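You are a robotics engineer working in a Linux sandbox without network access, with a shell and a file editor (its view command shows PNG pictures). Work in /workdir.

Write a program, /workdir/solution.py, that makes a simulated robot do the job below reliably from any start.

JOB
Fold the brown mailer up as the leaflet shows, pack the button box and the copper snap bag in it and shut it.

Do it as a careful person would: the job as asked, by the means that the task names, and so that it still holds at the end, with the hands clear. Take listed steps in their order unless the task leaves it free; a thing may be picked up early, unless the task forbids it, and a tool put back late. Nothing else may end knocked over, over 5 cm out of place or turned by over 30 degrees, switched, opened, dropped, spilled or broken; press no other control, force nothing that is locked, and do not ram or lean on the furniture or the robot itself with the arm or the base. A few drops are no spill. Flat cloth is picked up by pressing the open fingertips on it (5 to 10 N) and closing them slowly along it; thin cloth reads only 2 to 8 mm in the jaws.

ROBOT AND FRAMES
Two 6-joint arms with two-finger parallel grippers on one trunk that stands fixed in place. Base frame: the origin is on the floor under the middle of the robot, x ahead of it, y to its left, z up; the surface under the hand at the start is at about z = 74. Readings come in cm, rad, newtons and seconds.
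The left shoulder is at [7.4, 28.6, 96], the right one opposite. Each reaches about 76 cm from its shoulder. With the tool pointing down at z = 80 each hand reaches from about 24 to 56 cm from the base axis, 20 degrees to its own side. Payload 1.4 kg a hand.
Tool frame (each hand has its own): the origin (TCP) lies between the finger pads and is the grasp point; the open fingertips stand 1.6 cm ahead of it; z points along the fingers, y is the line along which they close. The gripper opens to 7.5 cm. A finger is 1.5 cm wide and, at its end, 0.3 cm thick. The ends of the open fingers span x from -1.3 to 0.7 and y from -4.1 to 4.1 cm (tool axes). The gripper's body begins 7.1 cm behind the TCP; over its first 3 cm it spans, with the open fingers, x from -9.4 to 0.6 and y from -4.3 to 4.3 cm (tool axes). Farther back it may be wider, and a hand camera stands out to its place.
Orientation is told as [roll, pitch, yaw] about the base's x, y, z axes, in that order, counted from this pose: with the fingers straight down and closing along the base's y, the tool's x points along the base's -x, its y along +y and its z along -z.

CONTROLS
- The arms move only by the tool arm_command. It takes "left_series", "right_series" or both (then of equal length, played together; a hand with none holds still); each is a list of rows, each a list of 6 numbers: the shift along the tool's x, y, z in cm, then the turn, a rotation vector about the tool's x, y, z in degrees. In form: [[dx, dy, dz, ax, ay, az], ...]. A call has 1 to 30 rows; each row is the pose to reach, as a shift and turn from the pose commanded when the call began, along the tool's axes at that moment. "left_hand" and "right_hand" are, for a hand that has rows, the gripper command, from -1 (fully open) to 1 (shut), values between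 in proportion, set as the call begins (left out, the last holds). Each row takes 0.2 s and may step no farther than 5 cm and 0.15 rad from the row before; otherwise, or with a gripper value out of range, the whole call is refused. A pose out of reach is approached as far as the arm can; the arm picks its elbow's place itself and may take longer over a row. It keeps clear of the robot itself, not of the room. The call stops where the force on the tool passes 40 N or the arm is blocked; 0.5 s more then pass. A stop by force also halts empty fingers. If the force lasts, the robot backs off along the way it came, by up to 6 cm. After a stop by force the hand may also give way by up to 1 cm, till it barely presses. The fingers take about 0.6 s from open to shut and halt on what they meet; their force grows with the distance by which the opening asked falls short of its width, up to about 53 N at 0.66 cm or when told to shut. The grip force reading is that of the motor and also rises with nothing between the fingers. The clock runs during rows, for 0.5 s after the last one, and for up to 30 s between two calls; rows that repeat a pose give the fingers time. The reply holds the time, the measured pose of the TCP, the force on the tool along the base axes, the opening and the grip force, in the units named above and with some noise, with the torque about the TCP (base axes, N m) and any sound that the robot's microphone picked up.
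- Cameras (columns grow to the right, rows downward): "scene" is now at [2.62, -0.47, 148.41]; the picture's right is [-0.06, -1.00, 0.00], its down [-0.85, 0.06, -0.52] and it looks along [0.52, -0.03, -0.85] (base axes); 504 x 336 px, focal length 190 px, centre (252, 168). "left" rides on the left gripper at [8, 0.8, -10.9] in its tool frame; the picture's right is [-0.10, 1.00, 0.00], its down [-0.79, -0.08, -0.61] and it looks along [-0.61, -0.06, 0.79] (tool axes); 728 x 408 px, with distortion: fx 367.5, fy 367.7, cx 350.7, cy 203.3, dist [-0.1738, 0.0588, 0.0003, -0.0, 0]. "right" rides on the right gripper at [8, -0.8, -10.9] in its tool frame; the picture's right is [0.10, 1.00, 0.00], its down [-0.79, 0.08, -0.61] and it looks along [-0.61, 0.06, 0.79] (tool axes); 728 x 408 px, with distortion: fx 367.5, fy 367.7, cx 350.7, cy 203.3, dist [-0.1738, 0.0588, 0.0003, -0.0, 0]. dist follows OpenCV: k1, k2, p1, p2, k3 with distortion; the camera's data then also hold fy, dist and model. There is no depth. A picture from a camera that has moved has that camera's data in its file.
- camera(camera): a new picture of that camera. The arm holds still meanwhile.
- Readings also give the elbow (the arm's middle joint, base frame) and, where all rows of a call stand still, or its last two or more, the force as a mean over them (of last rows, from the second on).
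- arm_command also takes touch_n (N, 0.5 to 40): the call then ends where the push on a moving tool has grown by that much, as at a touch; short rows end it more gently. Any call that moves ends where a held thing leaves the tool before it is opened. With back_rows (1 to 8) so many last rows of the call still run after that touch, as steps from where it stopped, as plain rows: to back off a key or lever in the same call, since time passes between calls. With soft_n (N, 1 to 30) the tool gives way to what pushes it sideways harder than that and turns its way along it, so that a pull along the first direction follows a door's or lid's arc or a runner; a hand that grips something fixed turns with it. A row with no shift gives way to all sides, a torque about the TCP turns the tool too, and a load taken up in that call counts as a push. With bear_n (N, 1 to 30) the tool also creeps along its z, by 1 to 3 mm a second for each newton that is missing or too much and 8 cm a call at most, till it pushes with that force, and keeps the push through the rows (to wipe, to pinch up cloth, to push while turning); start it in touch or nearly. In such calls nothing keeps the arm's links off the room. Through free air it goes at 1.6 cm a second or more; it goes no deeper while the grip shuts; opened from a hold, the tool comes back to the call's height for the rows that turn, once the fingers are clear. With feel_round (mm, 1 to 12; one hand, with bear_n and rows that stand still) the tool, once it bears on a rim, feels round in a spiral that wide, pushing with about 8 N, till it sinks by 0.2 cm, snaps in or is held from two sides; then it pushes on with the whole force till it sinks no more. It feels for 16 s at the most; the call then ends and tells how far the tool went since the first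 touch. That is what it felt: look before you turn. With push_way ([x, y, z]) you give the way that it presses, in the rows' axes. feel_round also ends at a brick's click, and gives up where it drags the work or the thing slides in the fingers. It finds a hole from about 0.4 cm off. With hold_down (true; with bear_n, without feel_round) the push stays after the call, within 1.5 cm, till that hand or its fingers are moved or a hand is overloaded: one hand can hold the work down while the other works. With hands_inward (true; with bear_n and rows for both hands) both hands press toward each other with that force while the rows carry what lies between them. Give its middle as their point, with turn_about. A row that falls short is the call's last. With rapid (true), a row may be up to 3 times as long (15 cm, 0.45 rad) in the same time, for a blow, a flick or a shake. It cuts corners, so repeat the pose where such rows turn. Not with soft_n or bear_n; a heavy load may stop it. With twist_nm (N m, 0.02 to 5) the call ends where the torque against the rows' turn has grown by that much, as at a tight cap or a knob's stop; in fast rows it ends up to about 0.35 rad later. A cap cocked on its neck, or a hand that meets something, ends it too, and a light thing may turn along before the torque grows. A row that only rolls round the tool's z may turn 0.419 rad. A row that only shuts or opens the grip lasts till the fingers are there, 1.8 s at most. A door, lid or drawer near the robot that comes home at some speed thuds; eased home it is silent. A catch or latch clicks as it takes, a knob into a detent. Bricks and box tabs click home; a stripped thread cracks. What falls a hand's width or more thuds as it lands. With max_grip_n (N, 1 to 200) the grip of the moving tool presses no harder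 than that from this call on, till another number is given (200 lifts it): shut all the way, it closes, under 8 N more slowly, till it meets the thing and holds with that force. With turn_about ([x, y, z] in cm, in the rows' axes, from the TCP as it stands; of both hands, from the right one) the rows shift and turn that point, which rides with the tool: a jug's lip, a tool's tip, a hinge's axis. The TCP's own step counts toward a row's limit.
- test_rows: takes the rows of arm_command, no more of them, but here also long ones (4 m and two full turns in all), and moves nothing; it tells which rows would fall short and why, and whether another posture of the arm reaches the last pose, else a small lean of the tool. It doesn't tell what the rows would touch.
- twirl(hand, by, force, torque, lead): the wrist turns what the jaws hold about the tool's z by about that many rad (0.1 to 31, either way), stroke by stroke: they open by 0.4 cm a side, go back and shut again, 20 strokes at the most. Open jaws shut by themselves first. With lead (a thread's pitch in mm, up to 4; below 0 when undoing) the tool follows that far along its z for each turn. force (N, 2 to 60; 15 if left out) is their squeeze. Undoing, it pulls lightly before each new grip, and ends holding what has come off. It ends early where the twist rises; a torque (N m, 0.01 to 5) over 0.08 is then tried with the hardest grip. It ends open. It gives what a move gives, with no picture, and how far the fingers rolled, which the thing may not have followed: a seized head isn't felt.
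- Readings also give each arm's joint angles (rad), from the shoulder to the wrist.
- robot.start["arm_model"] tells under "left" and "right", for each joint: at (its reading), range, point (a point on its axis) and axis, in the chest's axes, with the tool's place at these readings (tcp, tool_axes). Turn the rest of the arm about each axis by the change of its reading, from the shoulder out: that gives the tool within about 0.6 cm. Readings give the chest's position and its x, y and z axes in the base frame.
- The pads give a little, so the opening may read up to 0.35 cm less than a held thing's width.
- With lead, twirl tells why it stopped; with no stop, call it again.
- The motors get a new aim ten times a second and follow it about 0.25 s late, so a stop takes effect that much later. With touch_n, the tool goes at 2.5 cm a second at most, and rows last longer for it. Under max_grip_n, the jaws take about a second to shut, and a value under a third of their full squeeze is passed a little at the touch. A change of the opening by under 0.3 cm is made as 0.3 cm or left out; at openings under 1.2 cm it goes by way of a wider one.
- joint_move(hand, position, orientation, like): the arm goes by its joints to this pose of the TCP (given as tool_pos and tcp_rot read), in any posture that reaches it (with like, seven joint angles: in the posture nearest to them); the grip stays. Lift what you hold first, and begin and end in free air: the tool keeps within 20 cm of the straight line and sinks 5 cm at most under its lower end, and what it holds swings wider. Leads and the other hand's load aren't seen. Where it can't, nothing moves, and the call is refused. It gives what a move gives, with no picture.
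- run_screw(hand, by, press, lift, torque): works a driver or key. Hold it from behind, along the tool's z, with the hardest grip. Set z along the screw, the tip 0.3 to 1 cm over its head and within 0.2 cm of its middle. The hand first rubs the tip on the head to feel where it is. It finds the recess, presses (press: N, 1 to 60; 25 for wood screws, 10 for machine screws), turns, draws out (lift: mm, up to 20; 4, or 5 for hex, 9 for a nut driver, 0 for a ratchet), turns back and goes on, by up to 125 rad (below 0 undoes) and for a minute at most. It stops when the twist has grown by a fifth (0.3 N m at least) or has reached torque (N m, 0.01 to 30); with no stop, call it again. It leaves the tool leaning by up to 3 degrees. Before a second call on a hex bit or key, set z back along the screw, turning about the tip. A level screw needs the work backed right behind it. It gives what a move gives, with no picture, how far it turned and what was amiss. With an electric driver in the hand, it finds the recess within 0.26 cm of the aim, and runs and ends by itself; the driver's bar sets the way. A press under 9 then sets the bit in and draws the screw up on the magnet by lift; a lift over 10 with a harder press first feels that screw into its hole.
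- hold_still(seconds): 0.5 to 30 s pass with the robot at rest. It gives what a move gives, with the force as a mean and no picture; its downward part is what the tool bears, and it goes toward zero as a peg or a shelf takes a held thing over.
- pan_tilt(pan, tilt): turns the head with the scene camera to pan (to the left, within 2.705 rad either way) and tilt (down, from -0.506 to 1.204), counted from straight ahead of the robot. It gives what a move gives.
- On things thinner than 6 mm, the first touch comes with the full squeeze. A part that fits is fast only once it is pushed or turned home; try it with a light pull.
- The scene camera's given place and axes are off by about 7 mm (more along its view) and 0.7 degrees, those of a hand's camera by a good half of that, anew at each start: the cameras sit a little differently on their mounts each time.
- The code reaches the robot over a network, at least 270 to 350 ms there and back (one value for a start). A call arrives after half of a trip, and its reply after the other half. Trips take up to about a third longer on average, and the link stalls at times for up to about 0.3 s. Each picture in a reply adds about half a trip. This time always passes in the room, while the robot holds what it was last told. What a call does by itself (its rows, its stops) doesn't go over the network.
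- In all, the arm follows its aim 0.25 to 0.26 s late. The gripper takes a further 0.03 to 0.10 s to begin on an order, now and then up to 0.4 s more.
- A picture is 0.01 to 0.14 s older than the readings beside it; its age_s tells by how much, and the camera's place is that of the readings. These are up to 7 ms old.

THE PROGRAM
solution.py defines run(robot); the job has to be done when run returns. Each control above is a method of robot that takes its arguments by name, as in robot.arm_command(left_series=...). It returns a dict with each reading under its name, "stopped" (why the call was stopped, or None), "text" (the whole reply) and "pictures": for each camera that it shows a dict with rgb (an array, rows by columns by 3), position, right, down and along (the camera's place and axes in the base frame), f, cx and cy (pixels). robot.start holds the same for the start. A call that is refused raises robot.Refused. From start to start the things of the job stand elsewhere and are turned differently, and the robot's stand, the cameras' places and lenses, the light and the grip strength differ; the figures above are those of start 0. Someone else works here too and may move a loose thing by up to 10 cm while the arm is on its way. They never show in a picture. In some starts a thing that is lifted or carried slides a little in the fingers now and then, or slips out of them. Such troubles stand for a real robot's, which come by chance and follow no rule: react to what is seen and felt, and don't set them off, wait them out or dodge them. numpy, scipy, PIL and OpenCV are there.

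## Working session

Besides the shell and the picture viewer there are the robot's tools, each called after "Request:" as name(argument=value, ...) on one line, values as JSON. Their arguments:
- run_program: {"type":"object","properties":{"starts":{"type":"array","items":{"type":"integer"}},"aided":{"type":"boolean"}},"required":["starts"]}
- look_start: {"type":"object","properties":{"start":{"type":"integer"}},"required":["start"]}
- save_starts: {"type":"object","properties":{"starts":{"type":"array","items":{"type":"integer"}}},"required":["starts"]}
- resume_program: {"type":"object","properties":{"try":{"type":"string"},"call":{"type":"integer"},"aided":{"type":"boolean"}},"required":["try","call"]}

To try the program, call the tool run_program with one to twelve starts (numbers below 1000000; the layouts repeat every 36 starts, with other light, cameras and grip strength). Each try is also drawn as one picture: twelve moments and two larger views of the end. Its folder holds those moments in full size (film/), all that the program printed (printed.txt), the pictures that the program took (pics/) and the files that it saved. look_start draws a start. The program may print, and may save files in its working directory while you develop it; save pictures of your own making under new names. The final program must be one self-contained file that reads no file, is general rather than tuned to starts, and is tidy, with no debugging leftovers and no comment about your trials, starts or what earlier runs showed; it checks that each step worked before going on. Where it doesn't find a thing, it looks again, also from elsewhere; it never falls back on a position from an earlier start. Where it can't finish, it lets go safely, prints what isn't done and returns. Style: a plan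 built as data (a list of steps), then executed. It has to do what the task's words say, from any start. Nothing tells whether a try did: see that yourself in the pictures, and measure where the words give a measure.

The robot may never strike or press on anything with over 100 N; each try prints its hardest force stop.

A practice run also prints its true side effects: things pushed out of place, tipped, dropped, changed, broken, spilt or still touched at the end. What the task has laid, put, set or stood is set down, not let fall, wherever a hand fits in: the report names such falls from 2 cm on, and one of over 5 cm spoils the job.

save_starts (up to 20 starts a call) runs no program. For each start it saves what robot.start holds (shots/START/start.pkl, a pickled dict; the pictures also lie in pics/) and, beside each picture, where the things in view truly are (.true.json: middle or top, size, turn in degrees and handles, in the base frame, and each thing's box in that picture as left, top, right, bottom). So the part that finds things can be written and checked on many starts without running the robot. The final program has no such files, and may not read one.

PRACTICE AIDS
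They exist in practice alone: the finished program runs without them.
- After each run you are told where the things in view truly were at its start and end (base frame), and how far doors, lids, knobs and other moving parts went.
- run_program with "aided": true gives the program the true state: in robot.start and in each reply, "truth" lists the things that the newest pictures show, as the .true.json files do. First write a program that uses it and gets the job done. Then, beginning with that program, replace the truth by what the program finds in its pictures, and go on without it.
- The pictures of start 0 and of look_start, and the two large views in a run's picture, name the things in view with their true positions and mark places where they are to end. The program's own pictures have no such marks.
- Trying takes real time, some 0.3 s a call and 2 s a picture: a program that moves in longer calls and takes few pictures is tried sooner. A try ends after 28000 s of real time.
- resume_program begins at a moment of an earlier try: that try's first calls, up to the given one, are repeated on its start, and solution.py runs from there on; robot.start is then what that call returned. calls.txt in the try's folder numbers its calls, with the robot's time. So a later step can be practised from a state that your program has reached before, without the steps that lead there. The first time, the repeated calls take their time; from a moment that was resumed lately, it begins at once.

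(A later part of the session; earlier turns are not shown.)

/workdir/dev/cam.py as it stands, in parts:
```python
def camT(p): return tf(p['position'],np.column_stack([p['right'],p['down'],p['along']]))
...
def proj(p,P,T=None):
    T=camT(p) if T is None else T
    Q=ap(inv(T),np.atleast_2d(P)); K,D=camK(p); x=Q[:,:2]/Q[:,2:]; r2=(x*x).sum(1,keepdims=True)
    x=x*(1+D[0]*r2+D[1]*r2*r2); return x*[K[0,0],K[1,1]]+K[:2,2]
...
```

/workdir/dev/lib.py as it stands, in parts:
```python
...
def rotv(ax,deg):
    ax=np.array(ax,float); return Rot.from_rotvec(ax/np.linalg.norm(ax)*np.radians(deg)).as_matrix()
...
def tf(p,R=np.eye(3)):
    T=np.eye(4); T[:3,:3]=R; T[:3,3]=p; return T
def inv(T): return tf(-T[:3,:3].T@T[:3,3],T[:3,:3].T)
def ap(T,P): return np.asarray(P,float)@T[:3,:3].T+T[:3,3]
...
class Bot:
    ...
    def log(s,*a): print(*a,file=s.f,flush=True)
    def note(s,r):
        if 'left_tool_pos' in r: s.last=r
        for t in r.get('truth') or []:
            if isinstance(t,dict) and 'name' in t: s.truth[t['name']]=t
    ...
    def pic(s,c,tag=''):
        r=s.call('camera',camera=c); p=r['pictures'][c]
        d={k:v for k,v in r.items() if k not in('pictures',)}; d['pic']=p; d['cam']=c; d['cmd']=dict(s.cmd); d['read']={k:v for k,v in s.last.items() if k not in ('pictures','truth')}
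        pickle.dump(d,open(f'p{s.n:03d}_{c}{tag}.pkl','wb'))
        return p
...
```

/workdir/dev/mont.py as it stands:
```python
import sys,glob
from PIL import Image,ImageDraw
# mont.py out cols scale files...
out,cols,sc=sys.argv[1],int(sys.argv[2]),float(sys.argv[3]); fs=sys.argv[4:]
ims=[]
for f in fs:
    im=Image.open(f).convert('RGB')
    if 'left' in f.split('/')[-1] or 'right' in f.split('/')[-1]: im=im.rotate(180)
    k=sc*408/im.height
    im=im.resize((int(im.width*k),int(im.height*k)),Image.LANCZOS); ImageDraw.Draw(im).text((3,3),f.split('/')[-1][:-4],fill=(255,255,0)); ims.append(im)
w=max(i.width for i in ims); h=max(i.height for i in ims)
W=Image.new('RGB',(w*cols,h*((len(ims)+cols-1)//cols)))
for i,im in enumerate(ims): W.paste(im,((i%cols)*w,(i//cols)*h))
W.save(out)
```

Request:
run_program(starts=[21,3,31], aided=true)

```text
start 21: the program ran to its end; ended at 255 s after 103 calls; force stops 0; side effects: none; picture: runs/016_start21/film.png
truly, at the start (base frame, cm): brown mailer middle [36.0, 1.3, 74.1], turned -105.0 degrees; button box middle [47.9, -27.6, 74.9], turned 140.0 degrees; brown mailer inside top [36.4, 1.2, 74.3], turned -105.0 degrees; copper snap bag middle [57.6, 23.5, 74.9], turned 25.0 degrees; brown mailer right inner wall middle [31.2, -16.7, 74.1], turned to -0.0 degrees (shut 90.0, open 0.0); brown mailer right wall top middle [32.1, -13.5, 74.1], turned to -0.0 degrees (shut 90.0, open 0.0); brown mailer right outer wall middle [32.9, -10.2, 74.1], turned to -0.0 degrees (shut 90.0, open 0.0); brown mailer right back ear middle [41.0, -11.2, 74.1], turned to 0.0 degrees (shut 90.0, open 0.0); brown mailer right front ear middle [25.4, -7.0, 74.1], turned to -0.0 degrees (shut 90.0, open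 0.0); brown mailer right lid wing middle [49.1, -12.5, 74.1], turned to 0.0 degrees (shut 90.0, open 0.0); brown mailer back wall middle [43.9, -0.8, 74.1], turned to -0.0 degrees (shut 90.0, open 0.0); brown mailer front wall middle [28.1, 3.4, 74.1], turned to 0.0 degrees (shut 90.0, open 0.0); brown mailer lid middle [51.7, -2.9, 74.1], turned to -0.0 degrees (shut 90.0, open 0.0); brown mailer tuck flap middle [59.1, -4.8, 74.1], turned to -0.0 degrees (shut 90.0, open 0.0); brown mailer left back ear middle [46.5, 9.6, 74.1], turned to 0.0 degrees (shut 90.0, open 0.0); brown mailer left outer wall middle [39.0, 12.8, 74.1], turned to -0.0 degrees (shut 90.0, open 0.0)
truly, at the end (base frame, cm): brown mailer middle [36.0, 1.3, 74.1], turned -105.0 degrees; button box middle [47.9, -27.6, 74.9], turned 140.0 degrees; brown mailer inside top [36.4, 1.2, 74.3], turned -105.0 degrees; copper snap bag middle [57.6, 23.5, 74.9], turned 25.0 degrees; knurled mast rod middle [31.5, -56.0, 81.0], turned -90.0 degrees; teal thread cone middle [41.5, -54.2, 79.6], turned 120.0 degrees; plain mast rod middle [31.5, -61.5, 81.0], turned -90.0 degrees; brown mailer right inner wall middle [31.2, -16.7, 74.1], turned to -0.0 degrees (shut 90.0, open 0.0); peg block middle [31.5, -61.0, 75.2], turned -90.0 degrees; brown mailer left inner wall middle [40.8, 19.3, 74.1], turned to -0.0 degrees (shut 90.0, open 0.0); brown mailer right wall top middle [32.1, -13.5, 74.1], turned to -0.0 degrees (shut 90.0, open 0.0); purple thread cone middle [51.0, -54.2, 79.6], turned 50.0 degrees; brown mailer left front ear middle [31.0, 13.8, 74.1], turned to -0.0 degrees (shut 90.0, open 0.0); orange thread cone middle [41.5, -63.5, 79.6], turned -20.0 degrees; brown mailer left wall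 top middle [39.9, 16.1, 74.1], turned to -0.0 degrees (shut 90.0, open 0.0); black thumb nut middle [31.5, -66.5, 76.1], turned -90.0 degrees
truly, parts that move: brown mailer right inner wall turns from 90 (shut) to 0 (open) degrees: -0 at the start, -0 to -0 on the way, -0 at the end; brown mailer right wall top turns from 90 (shut) to 0 (open) degrees: -0 at the start, -0 to -0 on the way, -0 at the end; brown mailer right outer wall turns from 90 (shut) to 0 (open) degrees: -0 at the start, -0 to -0 on the way, -0 at the end; brown mailer right back ear turns from 90 (shut) to 0 (open) degrees: 0 at the start, 0 to 0 on the way, 0 at the end; brown mailer right front ear turns from 90 (shut) to 0 (open) degrees: -0 at the start, -0 to -0 on the way, -0 at the end; brown mailer right lid wing turns from 90 (shut) to 0 (open) degrees: 0 at the start, 0 to 0 on the way, 0 at the end; brown mailer back wall turns from 90 (shut) to 0 (open) degrees: -0 at the start, -0 to -0 on the way, -0 at the end; brown mailer front wall turns from 90 (shut) to 0 (open) degrees: 0 at the start, 0 to 0 on the way, 0 at the end

start 3: the program ran to its end; ended at 265 s after 104 calls; force stops 0; side effects: none; picture: runs/016_start3/film.png
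truly, at the start (base frame, cm): brown mailer middle [30.9, 4.5, 74.1], turned -61.0 degrees; button box middle [43.1, -25.6, 74.9], turned 154.0 degrees; brown mailer inside top [31.3, 4.7, 74.3], turned -61.0 degrees; copper snap bag middle [36.8, 31.6, 74.9], turned 73.0 degrees; brown mailer right front ear middle [29.2, -8.8, 74.1], turned to -0.0 degrees (shut 90.0, open 0.0); brown mailer left back ear middle [32.7, 17.8, 74.1], turned to 0.0 degrees (shut 90.0, open 0.0); brown mailer left lid wing middle [40.2, 21.1, 74.1], turned to 0.0 degrees (shut 90.0, open 0.0); brown mailer right wall top middle [38.4, -8.8, 74.1], turned to -0.0 degrees (shut 90.0, open 0.0); brown mailer right outer wall middle [36.8, -5.9, 74.1], turned to -0.0 degrees (shut 90.0, open 0.0); brown mailer back wall middle [38.1, 8.5, 74.1], turned to -0.0 degrees (shut 90.0, open 0.0); brown mailer right inner wall middle [40.0, -11.7, 74.1], turned to -0.0 degrees (shut 90.0, open 0.0); brown mailer lid middle [45.1, 12.5, 74.1], turned to -0.0 degrees (shut 90.0, open 0.0); brown mailer left outer wall middle [25.1, 14.9, 74.1], turned to -0.0 degrees (shut 90.0, open 0.0); brown mailer left wall top middle [23.4, 17.8, 74.1], turned to -0.0 degrees (shut 90.0, open 0.0); brown mailer front wall middle [23.8, 0.5, 74.1], turned to 0.0 degrees (shut 90.0, open 0.0); brown mailer left inner wall middle [21.8, 20.7, 74.1], turned to -0.0 degrees (shut 90.0, open 0.0)
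truly, at the end (base frame, cm): brown mailer middle [30.9, 4.5, 74.1], turned -61.0 degrees; button box middle [43.1, -25.6, 74.9], turned 154.0 degrees; brown mailer inside top [31.3, 4.7, 74.3], turned -61.0 degrees; copper snap bag middle [36.8, 31.6, 74.9], turned 73.0 degrees; knurled mast rod middle [26.5, -51.0, 81.0], turned -90.0 degrees; teal thread cone middle [36.5, -49.2, 79.6], turned 120.0 degrees; plain mast rod middle [26.5, -56.5, 81.0], turned -90.0 degrees; purple thread cone middle [46.0, -49.2, 79.6], turned 50.0 degrees; brown mailer left inner wall middle [21.8, 20.7, 74.1], turned to -0.0 degrees (shut 90.0, open 0.0); peg block middle [26.5, -56.0, 75.2], turned -90.0 degrees; orange thread cone middle [36.5, -58.5, 79.6], turned -20.0 degrees; brown mailer left wall top middle [23.4, 17.8, 74.1], turned to -0.0 degrees (shut 90.0, open 0.0); brown mailer left back ear middle [32.7, 17.8, 74.1], turned to 0.0 degrees (shut 90.0, open 0.0); brown mailer left lid wing middle [40.2, 21.1, 74.1], turned to 0.0 degrees (shut 90.0, open 0.0); black thumb nut middle [26.5, -61.5, 76.1], turned -90.0 degrees; brown mailer left outer wall middle [25.1, 14.9, 74.1], turned to -0.0 degrees (shut 90.0, open 0.0)
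truly, parts that move: brown mailer right front ear turns from 90 (shut) to 0 (open) degrees: -0 at the start, -0 to -0 on the way, -0 at the end; brown mailer left back ear turns from 90 (shut) to 0 (open) degrees: 0 at the start, 0 to 0 on the way, 0 at the end; brown mailer left lid wing turns from 90 (shut) to 0 (open) degrees: 0 at the start, 0 to 0 on the way, 0 at the end; brown mailer right wall top turns from 90 (shut) to 0 (open) degrees: -0 at the start, -0 to -0 on the way, -0 at the end; brown mailer right outer wall turns from 90 (shut) to 0 (open) degrees: -0 at the start, -0 to -0 on the way, -0 at the end; brown mailer back wall turns from 90 (shut) to 0 (open) degrees: -0 at the start, -0 to -0 on the way, -0 at the end; brown mailer right inner wall turns from 90 (shut) to 0 (open) degrees: -0 at the start, -0 to -0 on the way, -0 at the end; brown mailer lid turns from 90 (shut) to 0 (open) degrees: -0 at the start, -0 to -0 on the way, -0 at the end

start 31: the program ran to its end; ended at 268 s after 105 calls; force stops 0; side effects: none; picture: runs/016_start31/film.png
truly, at the start (base frame, cm): brown mailer middle [46.1, 10.5, 74.1], turned 17.0 degrees; button box middle [44.4, -37.6, 74.9], turned -140.0 degrees; brown mailer inside top [46.0, 10.9, 74.3], turned 17.0 degrees; copper snap bag middle [41.7, 44.8, 74.9], turned 41.0 degrees; knurled mast rod middle [31.5, -51.0, 81.0], turned -90.0 degrees; plain mast rod middle [31.5, -56.5, 81.0], turned -90.0 degrees; teal thread cone middle [41.5, -49.2, 79.6], turned 120.0 degrees; peg block middle [31.5, -56.0, 75.2], turned -90.0 degrees; brown mailer left lid wing middle [31.8, 23.1, 74.1], turned to 0.0 degrees (shut 90.0, open 0.0); orange thread cone middle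 [41.5, -58.5, 79.6], turned -20.0 degrees; brown mailer left back ear middle [33.5, 15.0, 74.1], turned to 0.0 degrees (shut 90.0, open 0.0); black thumb nut middle [31.5, -61.5, 76.1], turned -90.0 degrees; brown mailer lid middle [41.3, 26.0, 74.1], turned to -0.0 degrees (shut 90.0, open 0.0); brown mailer tuck flap middle [39.1, 33.3, 74.1], turned to -0.0 degrees (shut 90.0, open 0.0); purple thread cone middle [51.0, -49.2, 79.6], turned 50.0 degrees; brown mailer back wall middle [43.7, 18.3, 74.1], turned to -0.0 degrees (shut 90.0, open 0.0)
truly, at the end (base frame, cm): brown mailer middle [46.1, 10.5, 74.1], turned 17.0 degrees; button box middle [44.4, -37.6, 74.9], turned -140.0 degrees; brown mailer inside top [46.0, 10.9, 74.3], turned 17.0 degrees; copper snap bag middle [41.7, 44.8, 74.9], turned 41.0 degrees; knurled mast rod middle [31.5, -51.0, 81.0], turned -90.0 degrees; teal thread cone middle [41.5, -49.2, 79.6], turned 120.0 degrees; plain mast rod middle [31.5, -56.5, 81.0], turned -90.0 degrees; brown mailer tuck flap middle [39.1, 33.3, 74.1], turned to -0.0 degrees (shut 90.0, open 0.0); brown mailer left lid wing middle [31.8, 23.1, 74.1], turned to 0.0 degrees (shut 90.0, open 0.0); peg block middle [31.5, -56.0, 75.2], turned -90.0 degrees; brown mailer lid middle [41.3, 26.0, 74.1], turned to -0.0 degrees (shut 90.0, open 0.0); orange thread cone middle [41.5, -58.5, 79.6], turned -20.0 degrees; purple thread cone middle [51.0, -49.2, 79.6], turned 50.0 degrees; black thumb nut middle [31.5, -61.5, 76.1], turned -90.0 degrees; brown mailer left back ear middle [33.5, 15.0, 74.1], turned to 0.0 degrees (shut 90.0, open 0.0); brown mailer right lid wing middle [50.8, 28.9, 74.1], turned to 0.0 degrees (shut 90.0, open 0.0)
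truly, parts that move: brown mailer left lid wing turns from 90 (shut) to 0 (open) degrees: 0 at the start, 0 to 0 on the way, 0 at the end; brown mailer left back ear turns from 90 (shut) to 0 (open) degrees: 0 at the start, 0 to 0 on the way, 0 at the end; brown mailer lid turns from 90 (shut) to 0 (open) degrees: -0 at the start, -0 to -0 on the way, -0 at the end; brown mailer tuck flap turns from 90 (shut) to 0 (open) degrees: -0 at the start, -0 to -0 on the way, -0 at the end; brown mailer back wall turns from 90 (shut) to 0 (open) degrees: -0 at the start, -0 to -0 on the way, -0 at the end; brown mailer right lid wing turns from 90 (shut) to 0 (open) degrees: 0 at the start, 0 to 0 on the way, 0 at the end; brown mailer left outer wall turns from 90 (shut) to 0 (open) degrees: -0 at the start, -0 to -0 on the way, -0 at the end; brown mailer front wall turns from 90 (shut) to 0 (open) degrees: 0 at the start, 0 to 0 on the way, 0 at the end
```

```bash
cd /workdir; ls runs | tail -3; tail -5 runs/016*/log.txt
```

```text
016_start21
016_start3
016_start31tail: option used in invalid context -- 5
```

```bash
cd /workdir; python dev/mont.py v/a.png 2 1 $(ls runs/016_start3/pics/*_left.png | sed -n '3p;8p') $(ls runs/016_start31/pics/*_right.png | sed -n '3p;8p') $(ls runs/016_start21/pics/*_right.png | sed -n '5p;12p')
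```

```text
(no output)
```

View /workdir/v/a.png

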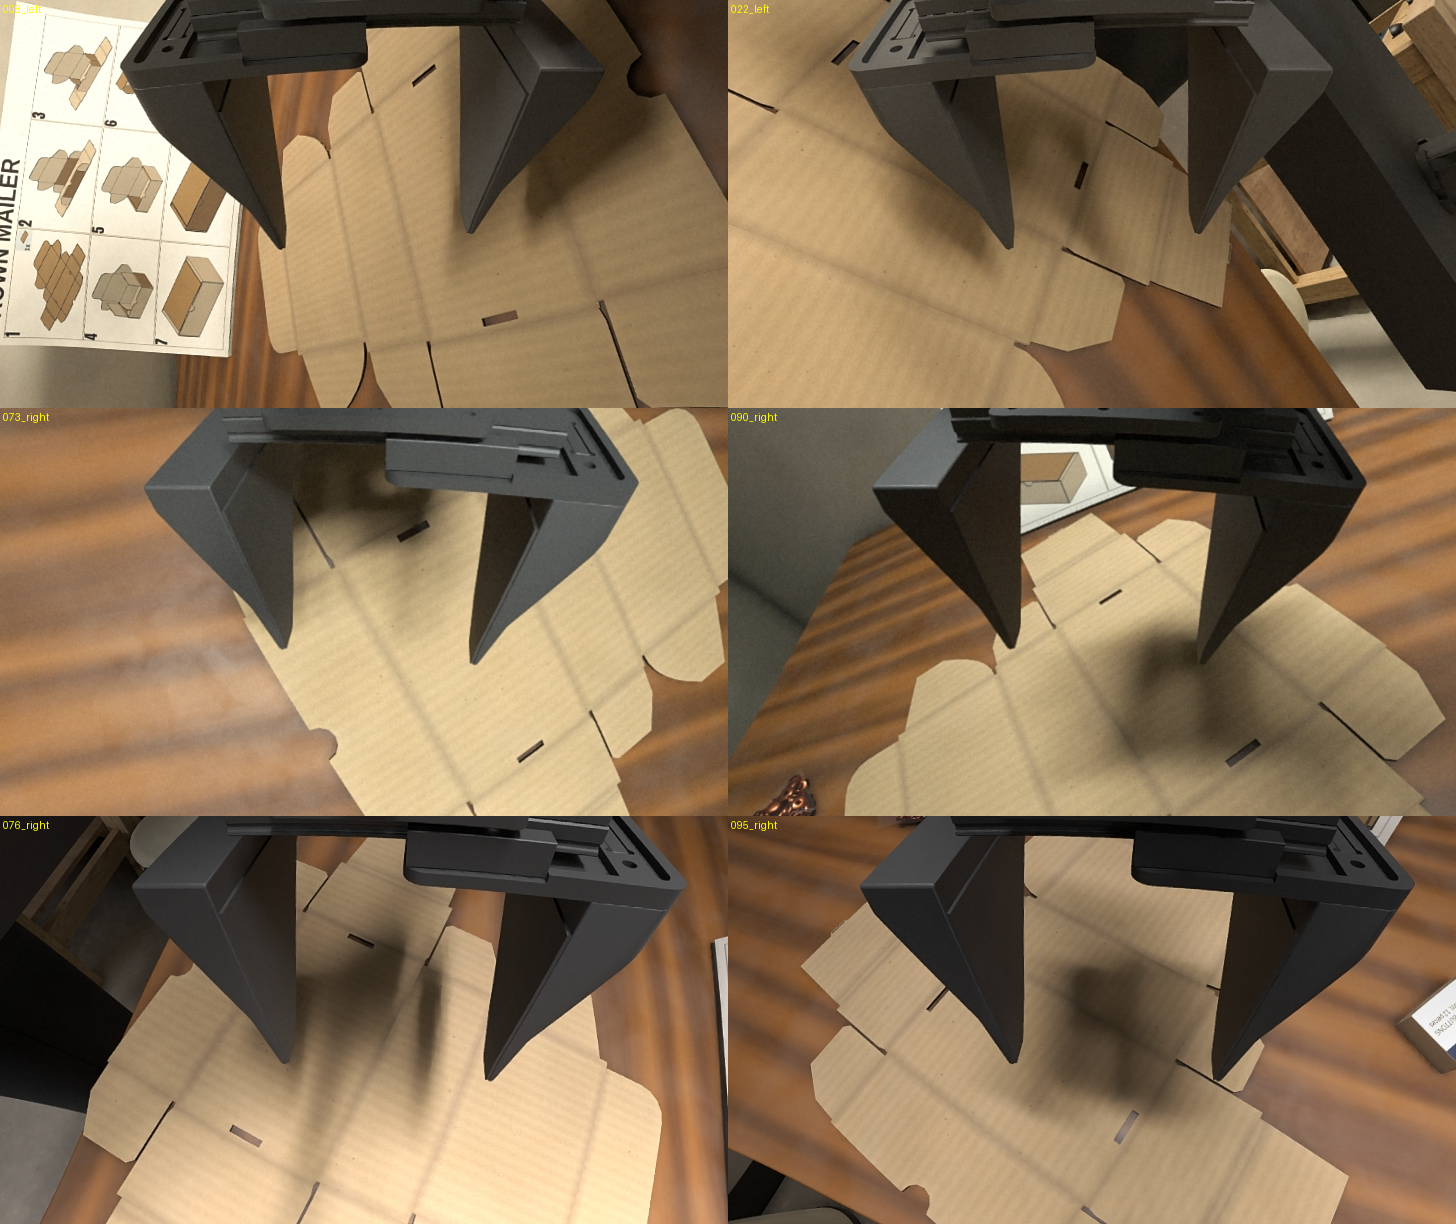

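```bash
cd /workdir; cat > dev/model.py <<'EOF'
CARD=0.3
def arc(cu,cv,r,a0,a1,n=4):
    return [(cu+r*np.cos(a),cv+r*np.sin(a)) for a in np.radians(np.linspace(a0,a1,n+1))]
def make_panels():
    P={'base':(None,(0,0),(0,1),[(-8.83,-5.17),(8.83,-5.17),(8.83,5.17),(-8.83,5.17)])}
    P['front']=('base',(0,-5.17),(0,-1),[(-8.45,-5.17),(-8.45,-11.15),*arc(0,-11.15,1.05,180,0),(8.45,-11.15),(8.45,-5.17)])
    P['back']=('base',(0,5.17),(0,1),[(-8.45,5.17),(8.45,5.17),(8.45,11.27),(-8.45,11.27)])
    P['lid']=('back',(0,11.27),(0,1),[(-7.73,11.27),(7.73,11.27),(7.73,21.2),(-7.73,21.2)])
    P['tuck']=('lid',(0,21.2),(0,1),[(7.3,21.2),*arc(5.3,24.7,2,0,90),*arc(-5.3,24.7,2,90,180),(-7.3,21.2)])
    for n,s in (('R',1),('L',-1)):
        def add(name,parent,u,pts):
            pts=[(s*a,b) for a,b in pts]
            P[name+n]=(parent+n if parent+n in P else parent,(s*u,0),(s,0),pts[::s])
        add('outer','base',8.83,[(8.83,-5.33),(14.93,-5.33),(14.93,5.33),(8.83,5.33)])
        add('top','outer',14.93,[(14.93,-5.33),(15.6,-5.33),(15.6,5.33),(14.93,5.33)])
        add('inner','top',15.6,[(15.6,-5.0),(21.6,-4.65),(21.6,4.65),(15.6,5.0)])
        add('bear','back',8.47,[(8.47,5.6),(12.75,5.6),(13.15,6.0),(13.15,9.65),(10.7,11.1),(8.47,11.27)])
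        add('fear','front',8.47,[(8.47,-11.15),(10.7,-11.0),(13.15,-9.55),(13.15,-6.0),(12.75,-5.6),(8.47,-5.6)])
        add('wing','lid',7.73,[(7.73,11.6),(9.6,12.15),(11.3,13.6),(12.95,16.1),(12.95,19.05),(7.73,20.9)])
    return P
PANELS=make_panels()
def frames(ang):
    F={}
    for n,(par,pt,out,_) in PANELS.items():
        if par is None: F[n]=tf([0,0,CARD/2]); continue
        R=rotv([out[1],-out[0],0],ang.get(n,0)); p=np.array([*pt,0.]); F[n]=F[par]@tf(p-R@p,R)
    return F
TN={'front':'front wall','back':'back wall','lid':'lid','tuck':'tuck flap'}
for n,s in (('R','right '),('L','left ')):
    for k,v in dict(outer='outer wall',top='wall top',inner='inner wall',bear='back ear',fear='front ear',wing='lid wing').items(): TN[k+n]=s+v
def truth_state(tr):
    t=tr['brown mailer']; M=tf([*t['centre'][:2],74.],rotv([0,0,1],t['yaw']))
    return M,{k:tr['brown mailer '+v]['now'] for k,v in TN.items() if 'brown mailer '+v in tr}
EOF
cat > dev/t4.py <<'EOF'
for f in('lib','cam','model'): exec(open(f'dev/{f}.py').read())
import json,glob
rng=np.random.default_rng(0)
for n in range(36):
    s=pickle.load(open(f'shots/{n}/start.pkl','rb')); tr=json.load(open(f'shots/{n}/pics/000_scene.true.json'))
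    tr=tr if isinstance(tr,list) else [v for v in tr.values() if isinstance(v,list)][0]
    tr={t['name']:t for t in tr}
    if 'brown mailer' not in tr: continue
    M,_=truth_state(tr); out=f'{n:2d}'
    for c in ('scene','left','right'):
        p=s['pictures'][c]
        for P in (np.c_[rng.uniform(-7,7,400),rng.uniform(-9,24,400),np.zeros(400)],np.c_[rng.choice([-1,1],400)*rng.uniform(16,24,400),rng.uniform(8,20,400),np.zeros(400)]):
            W=ap(M,P); z=ap(inv(camT(p)),W); uv=proj(p,W).astype(int); ok=(uv>=0).all(1)&(uv<p['rgb'].shape[1::-1]).all(1)&(z[:,2]>1)&(np.abs(z[:,0]/z[:,2])<1.2)
            v=cv2.blur(p['rgb'],(3,3))[uv[ok,1],uv[ok,0]].astype(float)+1; v=v[(v[:,0]>1.35*v[:,2])&(v[:,0]>50)]
            out+=' | %3d %.2f %.2f'%(np.median(v[:,0]),np.median(v[:,1]/v[:,0]),np.median(v[:,2]/v[:,0])) if len(v)>30 else ' |              '
    print(out)
EOF
python dev/t4.py
```

```text
 0 | 212 0.87 0.72 | 135 0.77 0.65 |  55 0.82 0.67 | 139 0.78 0.64 | 206 0.89 0.73 | 145 0.76 0.60
 1 | 200 0.87 0.67 | 143 0.77 0.60 | 221 0.87 0.68 | 151 0.77 0.59 | 205 0.85 0.63 | 132 0.68 0.42
 2 | 171 0.83 0.65 | 110 0.72 0.55 | 164 0.85 0.68 | 102 0.73 0.56 | 138 0.84 0.63 | 103 0.70 0.48
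 3 | 153 0.86 0.63 |  98 0.74 0.53 | 172 0.82 0.57 | 140 0.70 0.47 | 162 0.84 0.60 | 132 0.70 0.45
 4 | 231 0.84 0.65 | 143 0.72 0.54 | 236 0.83 0.62 | 119 0.70 0.51 | 200 0.80 0.59 | 115 0.67 0.46
 5 | 168 0.84 0.66 | 125 0.70 0.52 | 211 0.84 0.68 | 155 0.70 0.51 | 201 0.86 0.69 | 145 0.70 0.48
 6 | 195 0.80 0.56 | 108 0.70 0.50 | 212 0.80 0.56 | 131 0.68 0.46 | 194 0.81 0.59 | 106 0.66 0.43
 7 | 145 0.80 0.55 | 101 0.68 0.46 | 235 0.82 0.57 | 167 0.67 0.42 | 193 0.76 0.51 |  57 0.75 0.54
 8 | 205 0.83 0.62 | 115 0.72 0.53 | 187 0.86 0.64 |               | 166 0.84 0.62 | 101 0.66 0.42
 9 | 200 0.84 0.62 | 139 0.71 0.49 | 230 0.84 0.61 | 168 0.69 0.45 | 217 0.85 0.64 | 145 0.70 0.46
10 | 212 0.87 0.69 | 161 0.74 0.53 | 245 0.87 0.69 | 157 0.73 0.54 | 249 0.88 0.68 | 179 0.71 0.47
11 | 113 0.81 0.57 | 101 0.71 0.49 | 128 0.82 0.58 | 111 0.71 0.47 | 115 0.83 0.58 |  96 0.70 0.44
12 | 184 0.81 0.58 | 122 0.70 0.51 | 191 0.81 0.57 | 136 0.70 0.50 | 226 0.80 0.58 | 149 0.67 0.45
13 | 232 0.86 0.66 | 163 0.74 0.54 |               | 191 0.67 0.42 | 217 0.80 0.59 | 148 0.68 0.46
14 | 173 0.85 0.58 | 116 0.71 0.44 | 225 0.85 0.62 | 148 0.72 0.49 | 208 0.84 0.62 | 147 0.71 0.48
15 | 221 0.90 0.71 | 151 0.78 0.57 | 248 0.90 0.70 |               | 224 0.81 0.60 | 149 0.68 0.46
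16 | 188 0.86 0.65 | 112 0.74 0.56 | 231 0.81 0.58 | 141 0.69 0.48 | 199 0.86 0.64 | 113 0.75 0.55
17 | 164 0.84 0.65 |  74 0.71 0.51 | 215 0.84 0.65 | 122 0.71 0.51 | 160 0.89 0.70 |  72 0.73 0.51
18 | 199 0.85 0.68 | 145 0.72 0.53 | 226 0.85 0.66 | 158 0.72 0.50 | 222 0.87 0.66 | 170 0.71 0.46
19 | 197 0.83 0.62 | 142 0.71 0.52 | 216 0.82 0.60 | 149 0.69 0.45 | 182 0.84 0.62 | 136 0.70 0.46
20 | 186 0.82 0.61 | 125 0.69 0.48 | 235 0.83 0.64 | 164 0.69 0.49 | 188 0.85 0.65 | 120 0.69 0.46
21 | 253 0.79 0.60 | 167 0.66 0.47 | 221 0.90 0.73 | 157 0.75 0.54 | 215 0.85 0.67 | 128 0.72 0.51
22 | 178 0.81 0.58 | 109 0.71 0.50 | 197 0.83 0.60 | 130 0.68 0.43 | 185 0.84 0.62 | 130 0.69 0.44
23 | 214 0.81 0.59 | 140 0.69 0.48 | 242 0.90 0.68 | 167 0.72 0.50 | 195 0.84 0.60 | 135 0.70 0.46
24 | 136 0.79 0.53 |  94 0.65 0.38 | 167 0.81 0.56 | 105 0.67 0.43 | 168 0.83 0.56 | 120 0.66 0.37
25 | 177 0.80 0.56 | 113 0.68 0.46 | 214 0.84 0.61 | 147 0.72 0.50 | 226 0.82 0.60 |              
26 | 195 0.81 0.58 | 131 0.77 0.61 | 205 0.85 0.62 | 144 0.71 0.47 | 197 0.85 0.62 | 124 0.72 0.50
27 | 207 0.85 0.64 | 152 0.73 0.52 | 215 0.89 0.71 |               | 190 0.81 0.60 | 131 0.68 0.44
28 | 255 0.88 0.67 | 192 0.72 0.50 | 225 0.85 0.64 | 158 0.70 0.46 | 221 0.87 0.67 |              
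29 | 220 0.81 0.57 | 154 0.68 0.42 | 255 0.86 0.60 | 182 0.65 0.38 | 214 0.80 0.55 | 132 0.62 0.32
30 | 243 0.84 0.61 | 180 0.70 0.45 | 249 0.84 0.60 | 175 0.68 0.42 | 222 0.83 0.61 | 141 0.67 0.41
31 | 180 0.85 0.64 | 112 0.73 0.53 | 210 0.86 0.65 | 144 0.72 0.50 | 202 0.89 0.67 | 120 0.73 0.49
32 | 215 0.85 0.65 | 131 0.74 0.55 | 241 0.91 0.72 | 151 0.73 0.50 | 203 0.82 0.61 | 118 0.73 0.55
33 | 196 0.80 0.59 | 138 0.68 0.47 | 188 0.84 0.64 | 136 0.71 0.51 | 204 0.82 0.60 | 145 0.67 0.43
34 | 193 0.85 0.64 | 136 0.74 0.55 | 247 0.84 0.63 | 164 0.69 0.44 | 232 0.85 0.64 | 149 0.71 0.49
35 | 238 0.84 0.62 | 168 0.71 0.49 | 239 0.85 0.62 | 169 0.70 0.46 | 204 0.82 0.58 | 132 0.66 0.39
```

```bash
cd /workdir; cat > dev/fit.py <<'EOF'
from scipy.ndimage import map_coordinates,gaussian_filter
NAMES=list(PANELS)
def make_marks():
    rows=[]
    for i,(n,(par,pt,out,poly)) in enumerate(PANELS.items()):
        loops=[poly]+([[(s*8.0,-1.1),(s*8.0,1.1),(s*8.45,1.1),(s*8.45,-1.1)][::s] for s in (1,-1)] if n=='base' else [])
        for j,loop in enumerate(loops):
            for a,c in zip(loop,loop[1:]+loop[:1]):
                a,c=np.array(a),np.array(c); L=np.linalg.norm(c-a); t=(c-a)/L; m=max(1,round(L/.45))
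                rows+=[(i,j>0,*(a+t*L*(k+.5)/m),0,*t,0) for k in range(m)]
    rows=np.array(rows); return rows[:,0].astype(int),rows[:,1]>0,rows[:,2:5],rows[:,5:8]
OWNER,HOLE,MARKS,TANG=make_marks()
POLYS=[np.array(p[3]) for p in PANELS.values()]
def inside(poly,q):
    a,c=poly[None],np.roll(poly,-1,0)[None]; x,y=q[:,:1],q[:,1:2]
    cross=(a[...,1]>y)!=(c[...,1]>y)
    return (cross&(x<a[...,0]+(y-a[...,1])*(c[...,0]-a[...,0])/(c[...,1]-a[...,1]+1e-12))).sum(1)%2==1
def first_hit(F,eye,D):
    """panel that each ray meets first (-1: none) and how far along"""
    who=np.full(len(D),-1); far=np.full(len(D),np.inf)
    for i,T in enumerate(F):
        e=ap(inv(T),eye); d=D@T[:3,:3]; t=(np.sign(e[2])*CARD/2-e[2])/(d[:,2]+1e-12)
        ok=(t>0)&(t<far); ok[ok]=inside(POLYS[i],(e+t[:,None]*d)[ok]); who[ok]=i; far[ok]=t[ok]
    return who,far
def place(F,own,P): return np.einsum('nij,nj->ni',F[own,:3,:3],P)+F[own,:3,3]
class View:
    def __init__(s,pic):
        s.p=pic; rgb=gaussian_filter(pic['rgb'].astype(np.float32),(.7,.7,0))+6
        s.lum=np.log(rgb[...,1]); soft=gaussian_filter(rgb,(.8,.8,0))
        s.hue=soft[...,1]/soft[...,0]; s.blue=soft[...,2]/soft[...,0]; s.size=np.array(s.lum.shape[::-1])
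    def at(s,im,uv): return map_coordinates(im,[uv[...,1],uv[...,0]],order=1,mode='nearest')
    def edges(s,C,ang):
        """visible edge marks: owner, point in the panel, pixel, outward normal, whether card lies behind"""
        F=np.array(list(frames(ang).values())); eye=C[:3,3]
        side=np.sign(np.einsum('ij,ij->i',F[:,:3,2],eye-F[:,:3,3]))
        P=MARKS+np.outer(side[OWNER],[0,0,CARD/2]); W=place(F,OWNER,P); Q=ap(inv(C),W)
        ok=(Q[:,2]>3)&(np.hypot(Q[:,0],Q[:,1])<1.6*Q[:,2])
        facing=np.abs(np.einsum('ij,ij->i',F[OWNER,:3,2],W-eye))/np.linalg.norm(W-eye,axis=1); ok&=facing>.2
        uv=proj(s.p,W,C); ok&=(uv>4).all(1)&(uv<s.size-5).all(1)
        k=np.flatnonzero(ok); own,P,W,uv=OWNER[k],P[k],W[k],uv[k]; out=np.cross(TANG[k],[0,0,1])
        who,_=first_hit(F,eye,place(F,own,P-.2*out)-eye); back,far=first_hit(F,eye,place(F,own,P+.15*out)-eye)
        alike=np.abs(np.einsum('ij,ij->i',F[own,:3,2],F[back,:3,2]))>.9
        ok=(who==own)&(HOLE[k]|(back<0)|((far>.98)&~alike))
        t=proj(s.p,place(F,own,P+.05*TANG[k]),C)-uv; n=np.c_[t[:,1],-t[:,0]]/np.linalg.norm(t,axis=1,keepdims=True)
        n*=np.sign(((proj(s.p,place(F,own,P+.05*out),C)-uv)*n).sum(1))[:,None]
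        return own[ok],P[ok],uv[ok],n[ok],((back>=0)&~HOLE[k])[ok]
    def strength(s,uv,n,oncard):
        a,b=s.at(s.lum,uv-n),s.at(s.lum,uv+n); d=np.where(oncard,np.abs(a-b),a-b)
        hi,ho=s.at(s.hue,uv-2.5*n),s.at(s.hue,uv+2.5*n); bi,bo=s.at(s.blue,uv-2.5*n),s.at(s.blue,uv+2.5*n)
        card=(np.abs(hi-s.tone)<.075)&(bi<.82)
        other=np.where(oncard,np.abs(ho-s.tone)<.075,ho<hi-.02)
        return np.where(card&other&(uv>2).all(-1)&(uv<s.size-3).all(-1),np.maximum(d,0),0)
    def learn(s,C,ang):
        own,P,uv,n,on=s.edges(C,ang); q=uv-12*n; h=s.at(s.hue,q)[(s.at(s.blue,q)<.78)&(s.at(s.lum,q)>4.2)]
        s.tone=np.clip(np.percentile(h,70),.77,.92) if len(h)>10 else .84
    def shift(s,C,ang,reach,turn):
        """pixel targets for the edge marks from the best common shift and turn"""
        own,P,uv,n,on=s.edges(C,ang); k=slice(None,None,max(1,len(uv)//120)); u,m,o=uv[k],n[k],on[k]; mid=u.mean(0); best=(-1,)
        g=np.arange(-reach,reach+1,2.5); G=np.stack(np.meshgrid(g,g),-1).reshape(-1,1,2)
        for a in np.radians(np.arange(-turn,turn+.1,1.5)):
            R=np.array([[np.cos(a),np.sin(a)],[-np.sin(a),np.cos(a)]])
            sc=np.minimum(s.strength((u-mid)@R+mid+G,m*1.8,o),.25).sum(1); i=sc.argmax()
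            if sc[i]>best[0]: best=(sc[i],(uv-mid)@R+mid+G[i])
        return own,P,best[1],n,np.ones(len(n))
    def match(s,C,ang,reach):
        own,P,uv,n,on=s.edges(C,ang); ts=np.arange(-reach,reach+.1,.5)
        d=s.strength(uv[:,None]+ts[:,None]*n[:,None],n[:,None],on[:,None])
        peak=np.zeros_like(d,bool); peak[:,1:-1]=(d[:,1:-1]>=d[:,:-2])&(d[:,1:-1]>=d[:,2:])
        k=(np.minimum(d,.2)*peak*(1-.5*(ts/reach)**2)).argmax(1).clip(1,len(ts)-2); i=np.arange(len(k))
        a,b,c=d[i,k-1],d[i,k],d[i,k+1]; t=ts[k]+.25*np.clip((a-c)/(a-2*b+c-1e-9),-1,1); ok=(b>.04)&peak[i,k]
        s.seen=len(ok)
        return own[ok],P[ok],(uv+t[:,None]*n)[ok],n[ok],np.ones(ok.sum())
def solve(view,model,x,mean,info,m,scale,sigma=1.5,iters=4):
    own,P,tgt,n,w0=m
    def res(x):
        C,ang=model(x); F=np.array(list(frames(ang).values()))
        return ((proj(view.p,place(F,own,P),C)-tgt)*n).sum(1)
    r=res(x); J=np.column_stack([(res(x+1e-4*e)-r)/1e-4 for e in np.eye(len(x))])
    for it in range(iters):
        w=w0/(1+(r/scale)**2)/sigma**2; H=J.T@(w[:,None]*J)+info
        x=x-np.linalg.solve(H,J.T@(w*r)+info@(x-mean)); r=res(x)
    return x,H,r
def twist(x): return tf(x[:3],Rot.from_rotvec(x[3:6],degrees=True).as_matrix())
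def overlay(view,C,ang,m=None):
    im=view.p['rgb'].copy(); own,P,uv,n,on=view.edges(C,ang)
    for q,o in zip(uv,on): cv2.circle(im,tuple((q*16).round().astype(int)),14,(255,0,255) if o else (0,0,255),-1,cv2.LINE_AA,4)
    if m is not None:
        for q in m[2]: cv2.circle(im,tuple((q*16).round().astype(int)),10,(0,255,0),-1,cv2.LINE_AA,4)
    return im
EOF
cat > dev/t5.py <<'EOF'
for f in('lib','cam','model','fit'): exec(open(f'dev/{f}.py').read())
import glob,sys
out=[]
for run in sys.argv[1:]:
  for f in sorted(glob.glob(run+'/p*.pkl')):
    d=pickle.load(open(f,'rb')); p=d['pic']; tr={t['name']:t for t in d['truth']}
    if 'brown mailer' in tr: M,_=truth_state(tr)
    if d['cam']=='scene': continue
    t0=time.time(); v=View(p); C0=inv(M)@camT(p); model=lambda x:(C0@twist(x),{}); x=np.zeros(6); info=np.diag(1/np.array([1,1,1,3,3,3.])**2)
    v.learn(C0,{}); x,H,r=solve(v,model,x,0*x,info,v.shift(C0,{},60,6),20)
    for reach in (16,10,6,3,2):
        v.learn(*model(x)); m=v.match(*model(x),reach); x,H,r=solve(v,model,x,0*x,info,m,reach/3)
    C=M@model(x)[0]; D=C@inv(camT(p)); tcp=np.array(d['read'][d['cam']+'_tool_pos'])
    print(f[9:],len(r),v.seen,'%.2f'%np.median(np.abs(r)),'dtcp',ap(D,tcp)-tcp,'rot',Rot.from_matrix(D[:3,:3]).as_rotvec(degrees=True),'%.1f'%(time.time()-t0))
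    out.append(dict(run=run,f=f,h=d['cam'],C=C,C0=camT(p),H=H,read=d['read'],n=len(r),seen=v.seen,res=np.median(np.abs(r)),M=M,m=m,r=r,pic={k:w for k,w in p.items() if k!='rgb'}))
    cv2.imwrite('/tmp/o_'+f[9:].replace('/','_')[:-4]+'.png',overlay(v,*model(x),m)[...,::-1])
pickle.dump(out,open('dev/pnp.pkl','wb'))
EOF
python dev/t5.py runs/016_start21 runs/016_start3 runs/016_start31 > /tmp/t5.txt; sed -n '1,66p' /tmp/t5.txt | cut -c6-
```

```text
21/p004_left.pkl 190 339 0.40 dtcp [0.25 0.23 0.49] rot [-0.99 -2.79  1.97] 2.5
21/p006_left.pkl 99 328 0.29 dtcp [-1.12 -0.56 -0.75] rot [-3.66 -3.09  1.43] 2.6
21/p008_left.pkl 162 283 0.46 dtcp [-0.46 -0.03  0.15] rot [-1.85 -2.4   1.25] 2.2
21/p010_left.pkl 157 268 0.32 dtcp [-0.29  0.1   0.2 ] rot [-1.26 -1.95  1.31] 2.2
21/p012_left.pkl 193 291 0.49 dtcp [-0.87 -0.05  0.68] rot [-3.33 -2.28  2.06] 2.3
21/p014_left.pkl 133 238 0.46 dtcp [-0.38 -0.51  0.31] rot [-1.65 -3.96  1.64] 3.7
21/p017_left.pkl 121 457 0.45 dtcp [-1.07 -0.39  0.38] rot [-1.62 -2.51  1.22] 2.5
21/p019_left.pkl 202 432 0.57 dtcp [-1.26 -0.48 -0.12] rot [-3.43 -3.54  0.88] 1.9
21/p021_left.pkl 272 459 0.33 dtcp [-1.11 -0.37  0.36] rot [-2.44 -2.94  1.68] 2.8
21/p023_left.pkl 220 352 0.38 dtcp [-0.36 -0.    0.48] rot [-2.13 -1.78  1.38] 1.9
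21/p025_left.pkl 163 270 0.57 dtcp [-0.56 -0.2   0.61] rot [-3.09 -1.72  2.32] 2.2
21/p028_left.pkl 170 304 0.54 dtcp [-0.89 -0.65 -0.24] rot [-0.88 -4.95  1.45] 2.5
21/p030_left.pkl 230 342 0.54 dtcp [-0.35  0.29  0.35] rot [-1.79 -1.93  1.87] 2.9
21/p032_left.pkl 168 412 0.34 dtcp [-1.4  -0.6  -0.51] rot [-3.48 -3.01  1.36] 2.1
21/p034_left.pkl 246 379 0.54 dtcp [-1.01 -0.05  0.12] rot [-1.99 -3.11  1.39] 3.3
21/p036_left.pkl 100 354 0.44 dtcp [ 0.06  0.34 -0.4 ] rot [-2.74  1.    0.48] 4.7
21/p038_left.pkl 168 472 0.50 dtcp [-1.05 -0.53  0.45] rot [-1.87 -2.63  1.49] 2.0
21/p040_left.pkl 229 465 0.55 dtcp [-0.95 -0.08  0.16] rot [-0.98 -3.24  1.87] 2.1
21/p042_left.pkl 209 315 0.50 dtcp [-0.61 -1.07  0.22] rot [-1.   -3.14  2.05] 1.8
21/p045_left.pkl 182 356 0.56 dtcp [-0.56  0.    0.42] rot [-2.3  -2.2   1.66] 4.1
21/p047_left.pkl 225 326 0.53 dtcp [-0.7  -0.09  0.5 ] rot [-2.46 -2.17  1.72] 3.6
21/p049_left.pkl 269 486 0.49 dtcp [-1.07 -0.34  0.32] rot [-1.76 -2.98  1.75] 2.1
21/p053_right.pkl 204 422 0.38 dtcp [ 1.13 -0.66 -0.66] rot [-2.21 -0.33 -2.77] 2.6
21/p055_right.pkl 118 244 0.41 dtcp [ 0.29 -0.31 -0.83] rot [-1.54 -1.04 -2.32] 3.3
21/p057_right.pkl 118 328 0.52 dtcp [ 0.19  0.22 -0.62] rot [-2.52 -1.59 -2.87] 2.8
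21/p059_right.pkl 194 345 0.59 dtcp [-0.43 -0.68 -0.62] rot [-0.51 -0.25 -3.18] 2.7
21/p061_right.pkl 164 309 0.72 dtcp [-0.51 -0.8  -0.57] rot [-0.61 -1.45 -2.99] 2.3
21/p063_right.pkl 271 419 0.53 dtcp [-0.45 -0.11 -0.4 ] rot [-1.6   1.73 -2.56] 2.0
21/p066_right.pkl 248 378 0.40 dtcp [ 0.91 -0.36 -0.52] rot [-1.7   1.7  -2.77] 2.4
21/p068_right.pkl 184 321 0.40 dtcp [ 1.27 -0.41 -1.  ] rot [-0.29  3.53 -2.14] 2.5
21/p070_right.pkl 275 486 0.55 dtcp [ 1.31 -0.7  -0.67] rot [-2.08 -0.4  -2.68] 2.3
21/p072_right.pkl 215 392 0.44 dtcp [ 0.2   0.09 -0.27] rot [-1.97  1.06 -2.31] 2.4
21/p074_right.pkl 188 385 0.56 dtcp [ 0.44  0.25 -0.42] rot [-2.24  0.13 -2.17] 2.5
21/p076_right.pkl 261 395 0.30 dtcp [ 0.25 -0.05 -0.43] rot [-2.06  0.59 -2.99] 2.4
21/p078_right.pkl 243 408 0.49 dtcp [-0.54 -0.39 -0.39] rot [-1.81  0.86 -2.43] 3.0
21/p080_right.pkl 130 343 0.38 dtcp [ 0.6  -0.4  -0.52] rot [-1.53 -0.12 -1.99] 3.0
21/p082_right.pkl 236 407 0.33 dtcp [ 1.11 -0.53 -0.74] rot [-2.47  0.76 -2.9 ] 2.5
21/p084_right.pkl 97 481 0.60 dtcp [ 1.14 -0.56 -0.02] rot [-7.31  0.07 -2.32] 2.4
21/p087_right.pkl 223 338 0.40 dtcp [-0.23  0.04 -0.29] rot [-1.79  1.93 -2.28] 2.4
21/p090_right.pkl 309 460 0.51 dtcp [ 1.11 -0.75 -0.9 ] rot [-1.99  1.05 -2.78] 1.8
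21/p092_right.pkl 254 421 0.60 dtcp [ 0.92 -0.47 -0.78] rot [-2.3   0.16 -2.48] 3.5
21/p095_right.pkl 171 321 0.40 dtcp [-0.14 -0.87 -0.81] rot [-1.85 -0.22 -3.01] 3.3
21/p098_right.pkl 266 476 0.44 dtcp [ 0.8  -0.17 -0.57] rot [-2.04 -0.26 -2.7 ] 2.5
21/p100_right.pkl 247 486 0.48 dtcp [ 0.8  -0.26 -0.63] rot [-2.27 -0.67 -2.51] 2.6
3/p004_left.pkl 208 374 0.41 dtcp [0.97 1.13 0.04] rot [2.46 1.75 0.35] 3.6
3/p006_left.pkl 222 291 0.52 dtcp [0.97 1.03 0.25] rot [ 3.18 -0.07  0.17] 3.6
3/p008_left.pkl 136 277 0.48 dtcp [ 0.31  1.25 -0.27] rot [2.37 0.08 0.78] 2.6
3/p010_left.pkl 260 362 0.58 dtcp [0.33 0.66 0.05] rot [2.94 0.87 0.02] 2.1
3/p012_left.pkl 131 278 0.48 dtcp [ 0.35  1.27 -0.14] rot [2.39 1.09 0.84] 2.2
3/p014_left.pkl 215 340 0.62 dtcp [ 1.2   1.28 -0.28] rot [3.75 0.3  0.26] 2.0
3/p016_left.pkl 137 217 0.46 dtcp [1.35 0.82 0.32] rot [ 2.46  1.74 -0.03] 4.4
3/p019_left.pkl 194 435 0.47 dtcp [ 0.37  0.8  -0.75] rot [ 4.18 -0.09  0.17] 2.5
3/p022_left.pkl 183 261 0.44 dtcp [ 1.03  0.91 -0.24] rot [ 3.96 -0.05  0.09] 2.7
3/p025_left.pkl 258 400 0.50 dtcp [0.56 0.74 0.27] rot [3.16 0.88 0.12] 2.3
3/p027_left.pkl 290 455 0.57 dtcp [0.53 1.15 0.37] rot [ 3.59  1.83 -0.05] 2.3
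3/p029_left.pkl 220 345 0.43 dtcp [0.58 1.1  0.08] rot [2.82 1.7  0.03] 2.0
3/p031_left.pkl 201 311 0.45 dtcp [ 1.35  1.01 -0.29] rot [3.76 0.14 0.11] 2.2
3/p034_left.pkl 173 254 0.51 dtcp [0.24 0.2  0.38] rot [ 3.41  0.47 -0.03] 1.8
3/p036_left.pkl 170 335 0.59 dtcp [ 0.67  1.41 -0.09] rot [2.79 1.73 0.57] 2.3
3/p038_left.pkl 228 376 0.64 dtcp [0.96 0.73 0.35] rot [3.63 1.11 0.52] 1.9
3/p040_left.pkl 195 324 0.47 dtcp [ 0.47  1.27 -0.04] rot [ 2.84  1.21 -0.49] 2.0
3/p042_left.pkl 165 382 0.45 dtcp [-0.09  0.36 -0.27] rot [ 2.96  1.39 -0.05] 1.8
3/p044_left.pkl 229 486 0.38 dtcp [ 0.34  0.72 -0.62] rot [3.72 0.22 0.19] 2.2
3/p046_left.pkl 242 429 0.44 dtcp [0.32 0.85 0.34] rot [3.1  2.38 0.06] 2.5
3/p048_left.pkl 221 303 0.49 dtcp [ 0.44  0.43 -0.08] rot [2.74 1.48 0.38] 2.3
3/p051_left.pkl 168 346 0.57 dtcp [0.8  1.48 0.18] rot [4.22 0.82 0.47] 2.2
```

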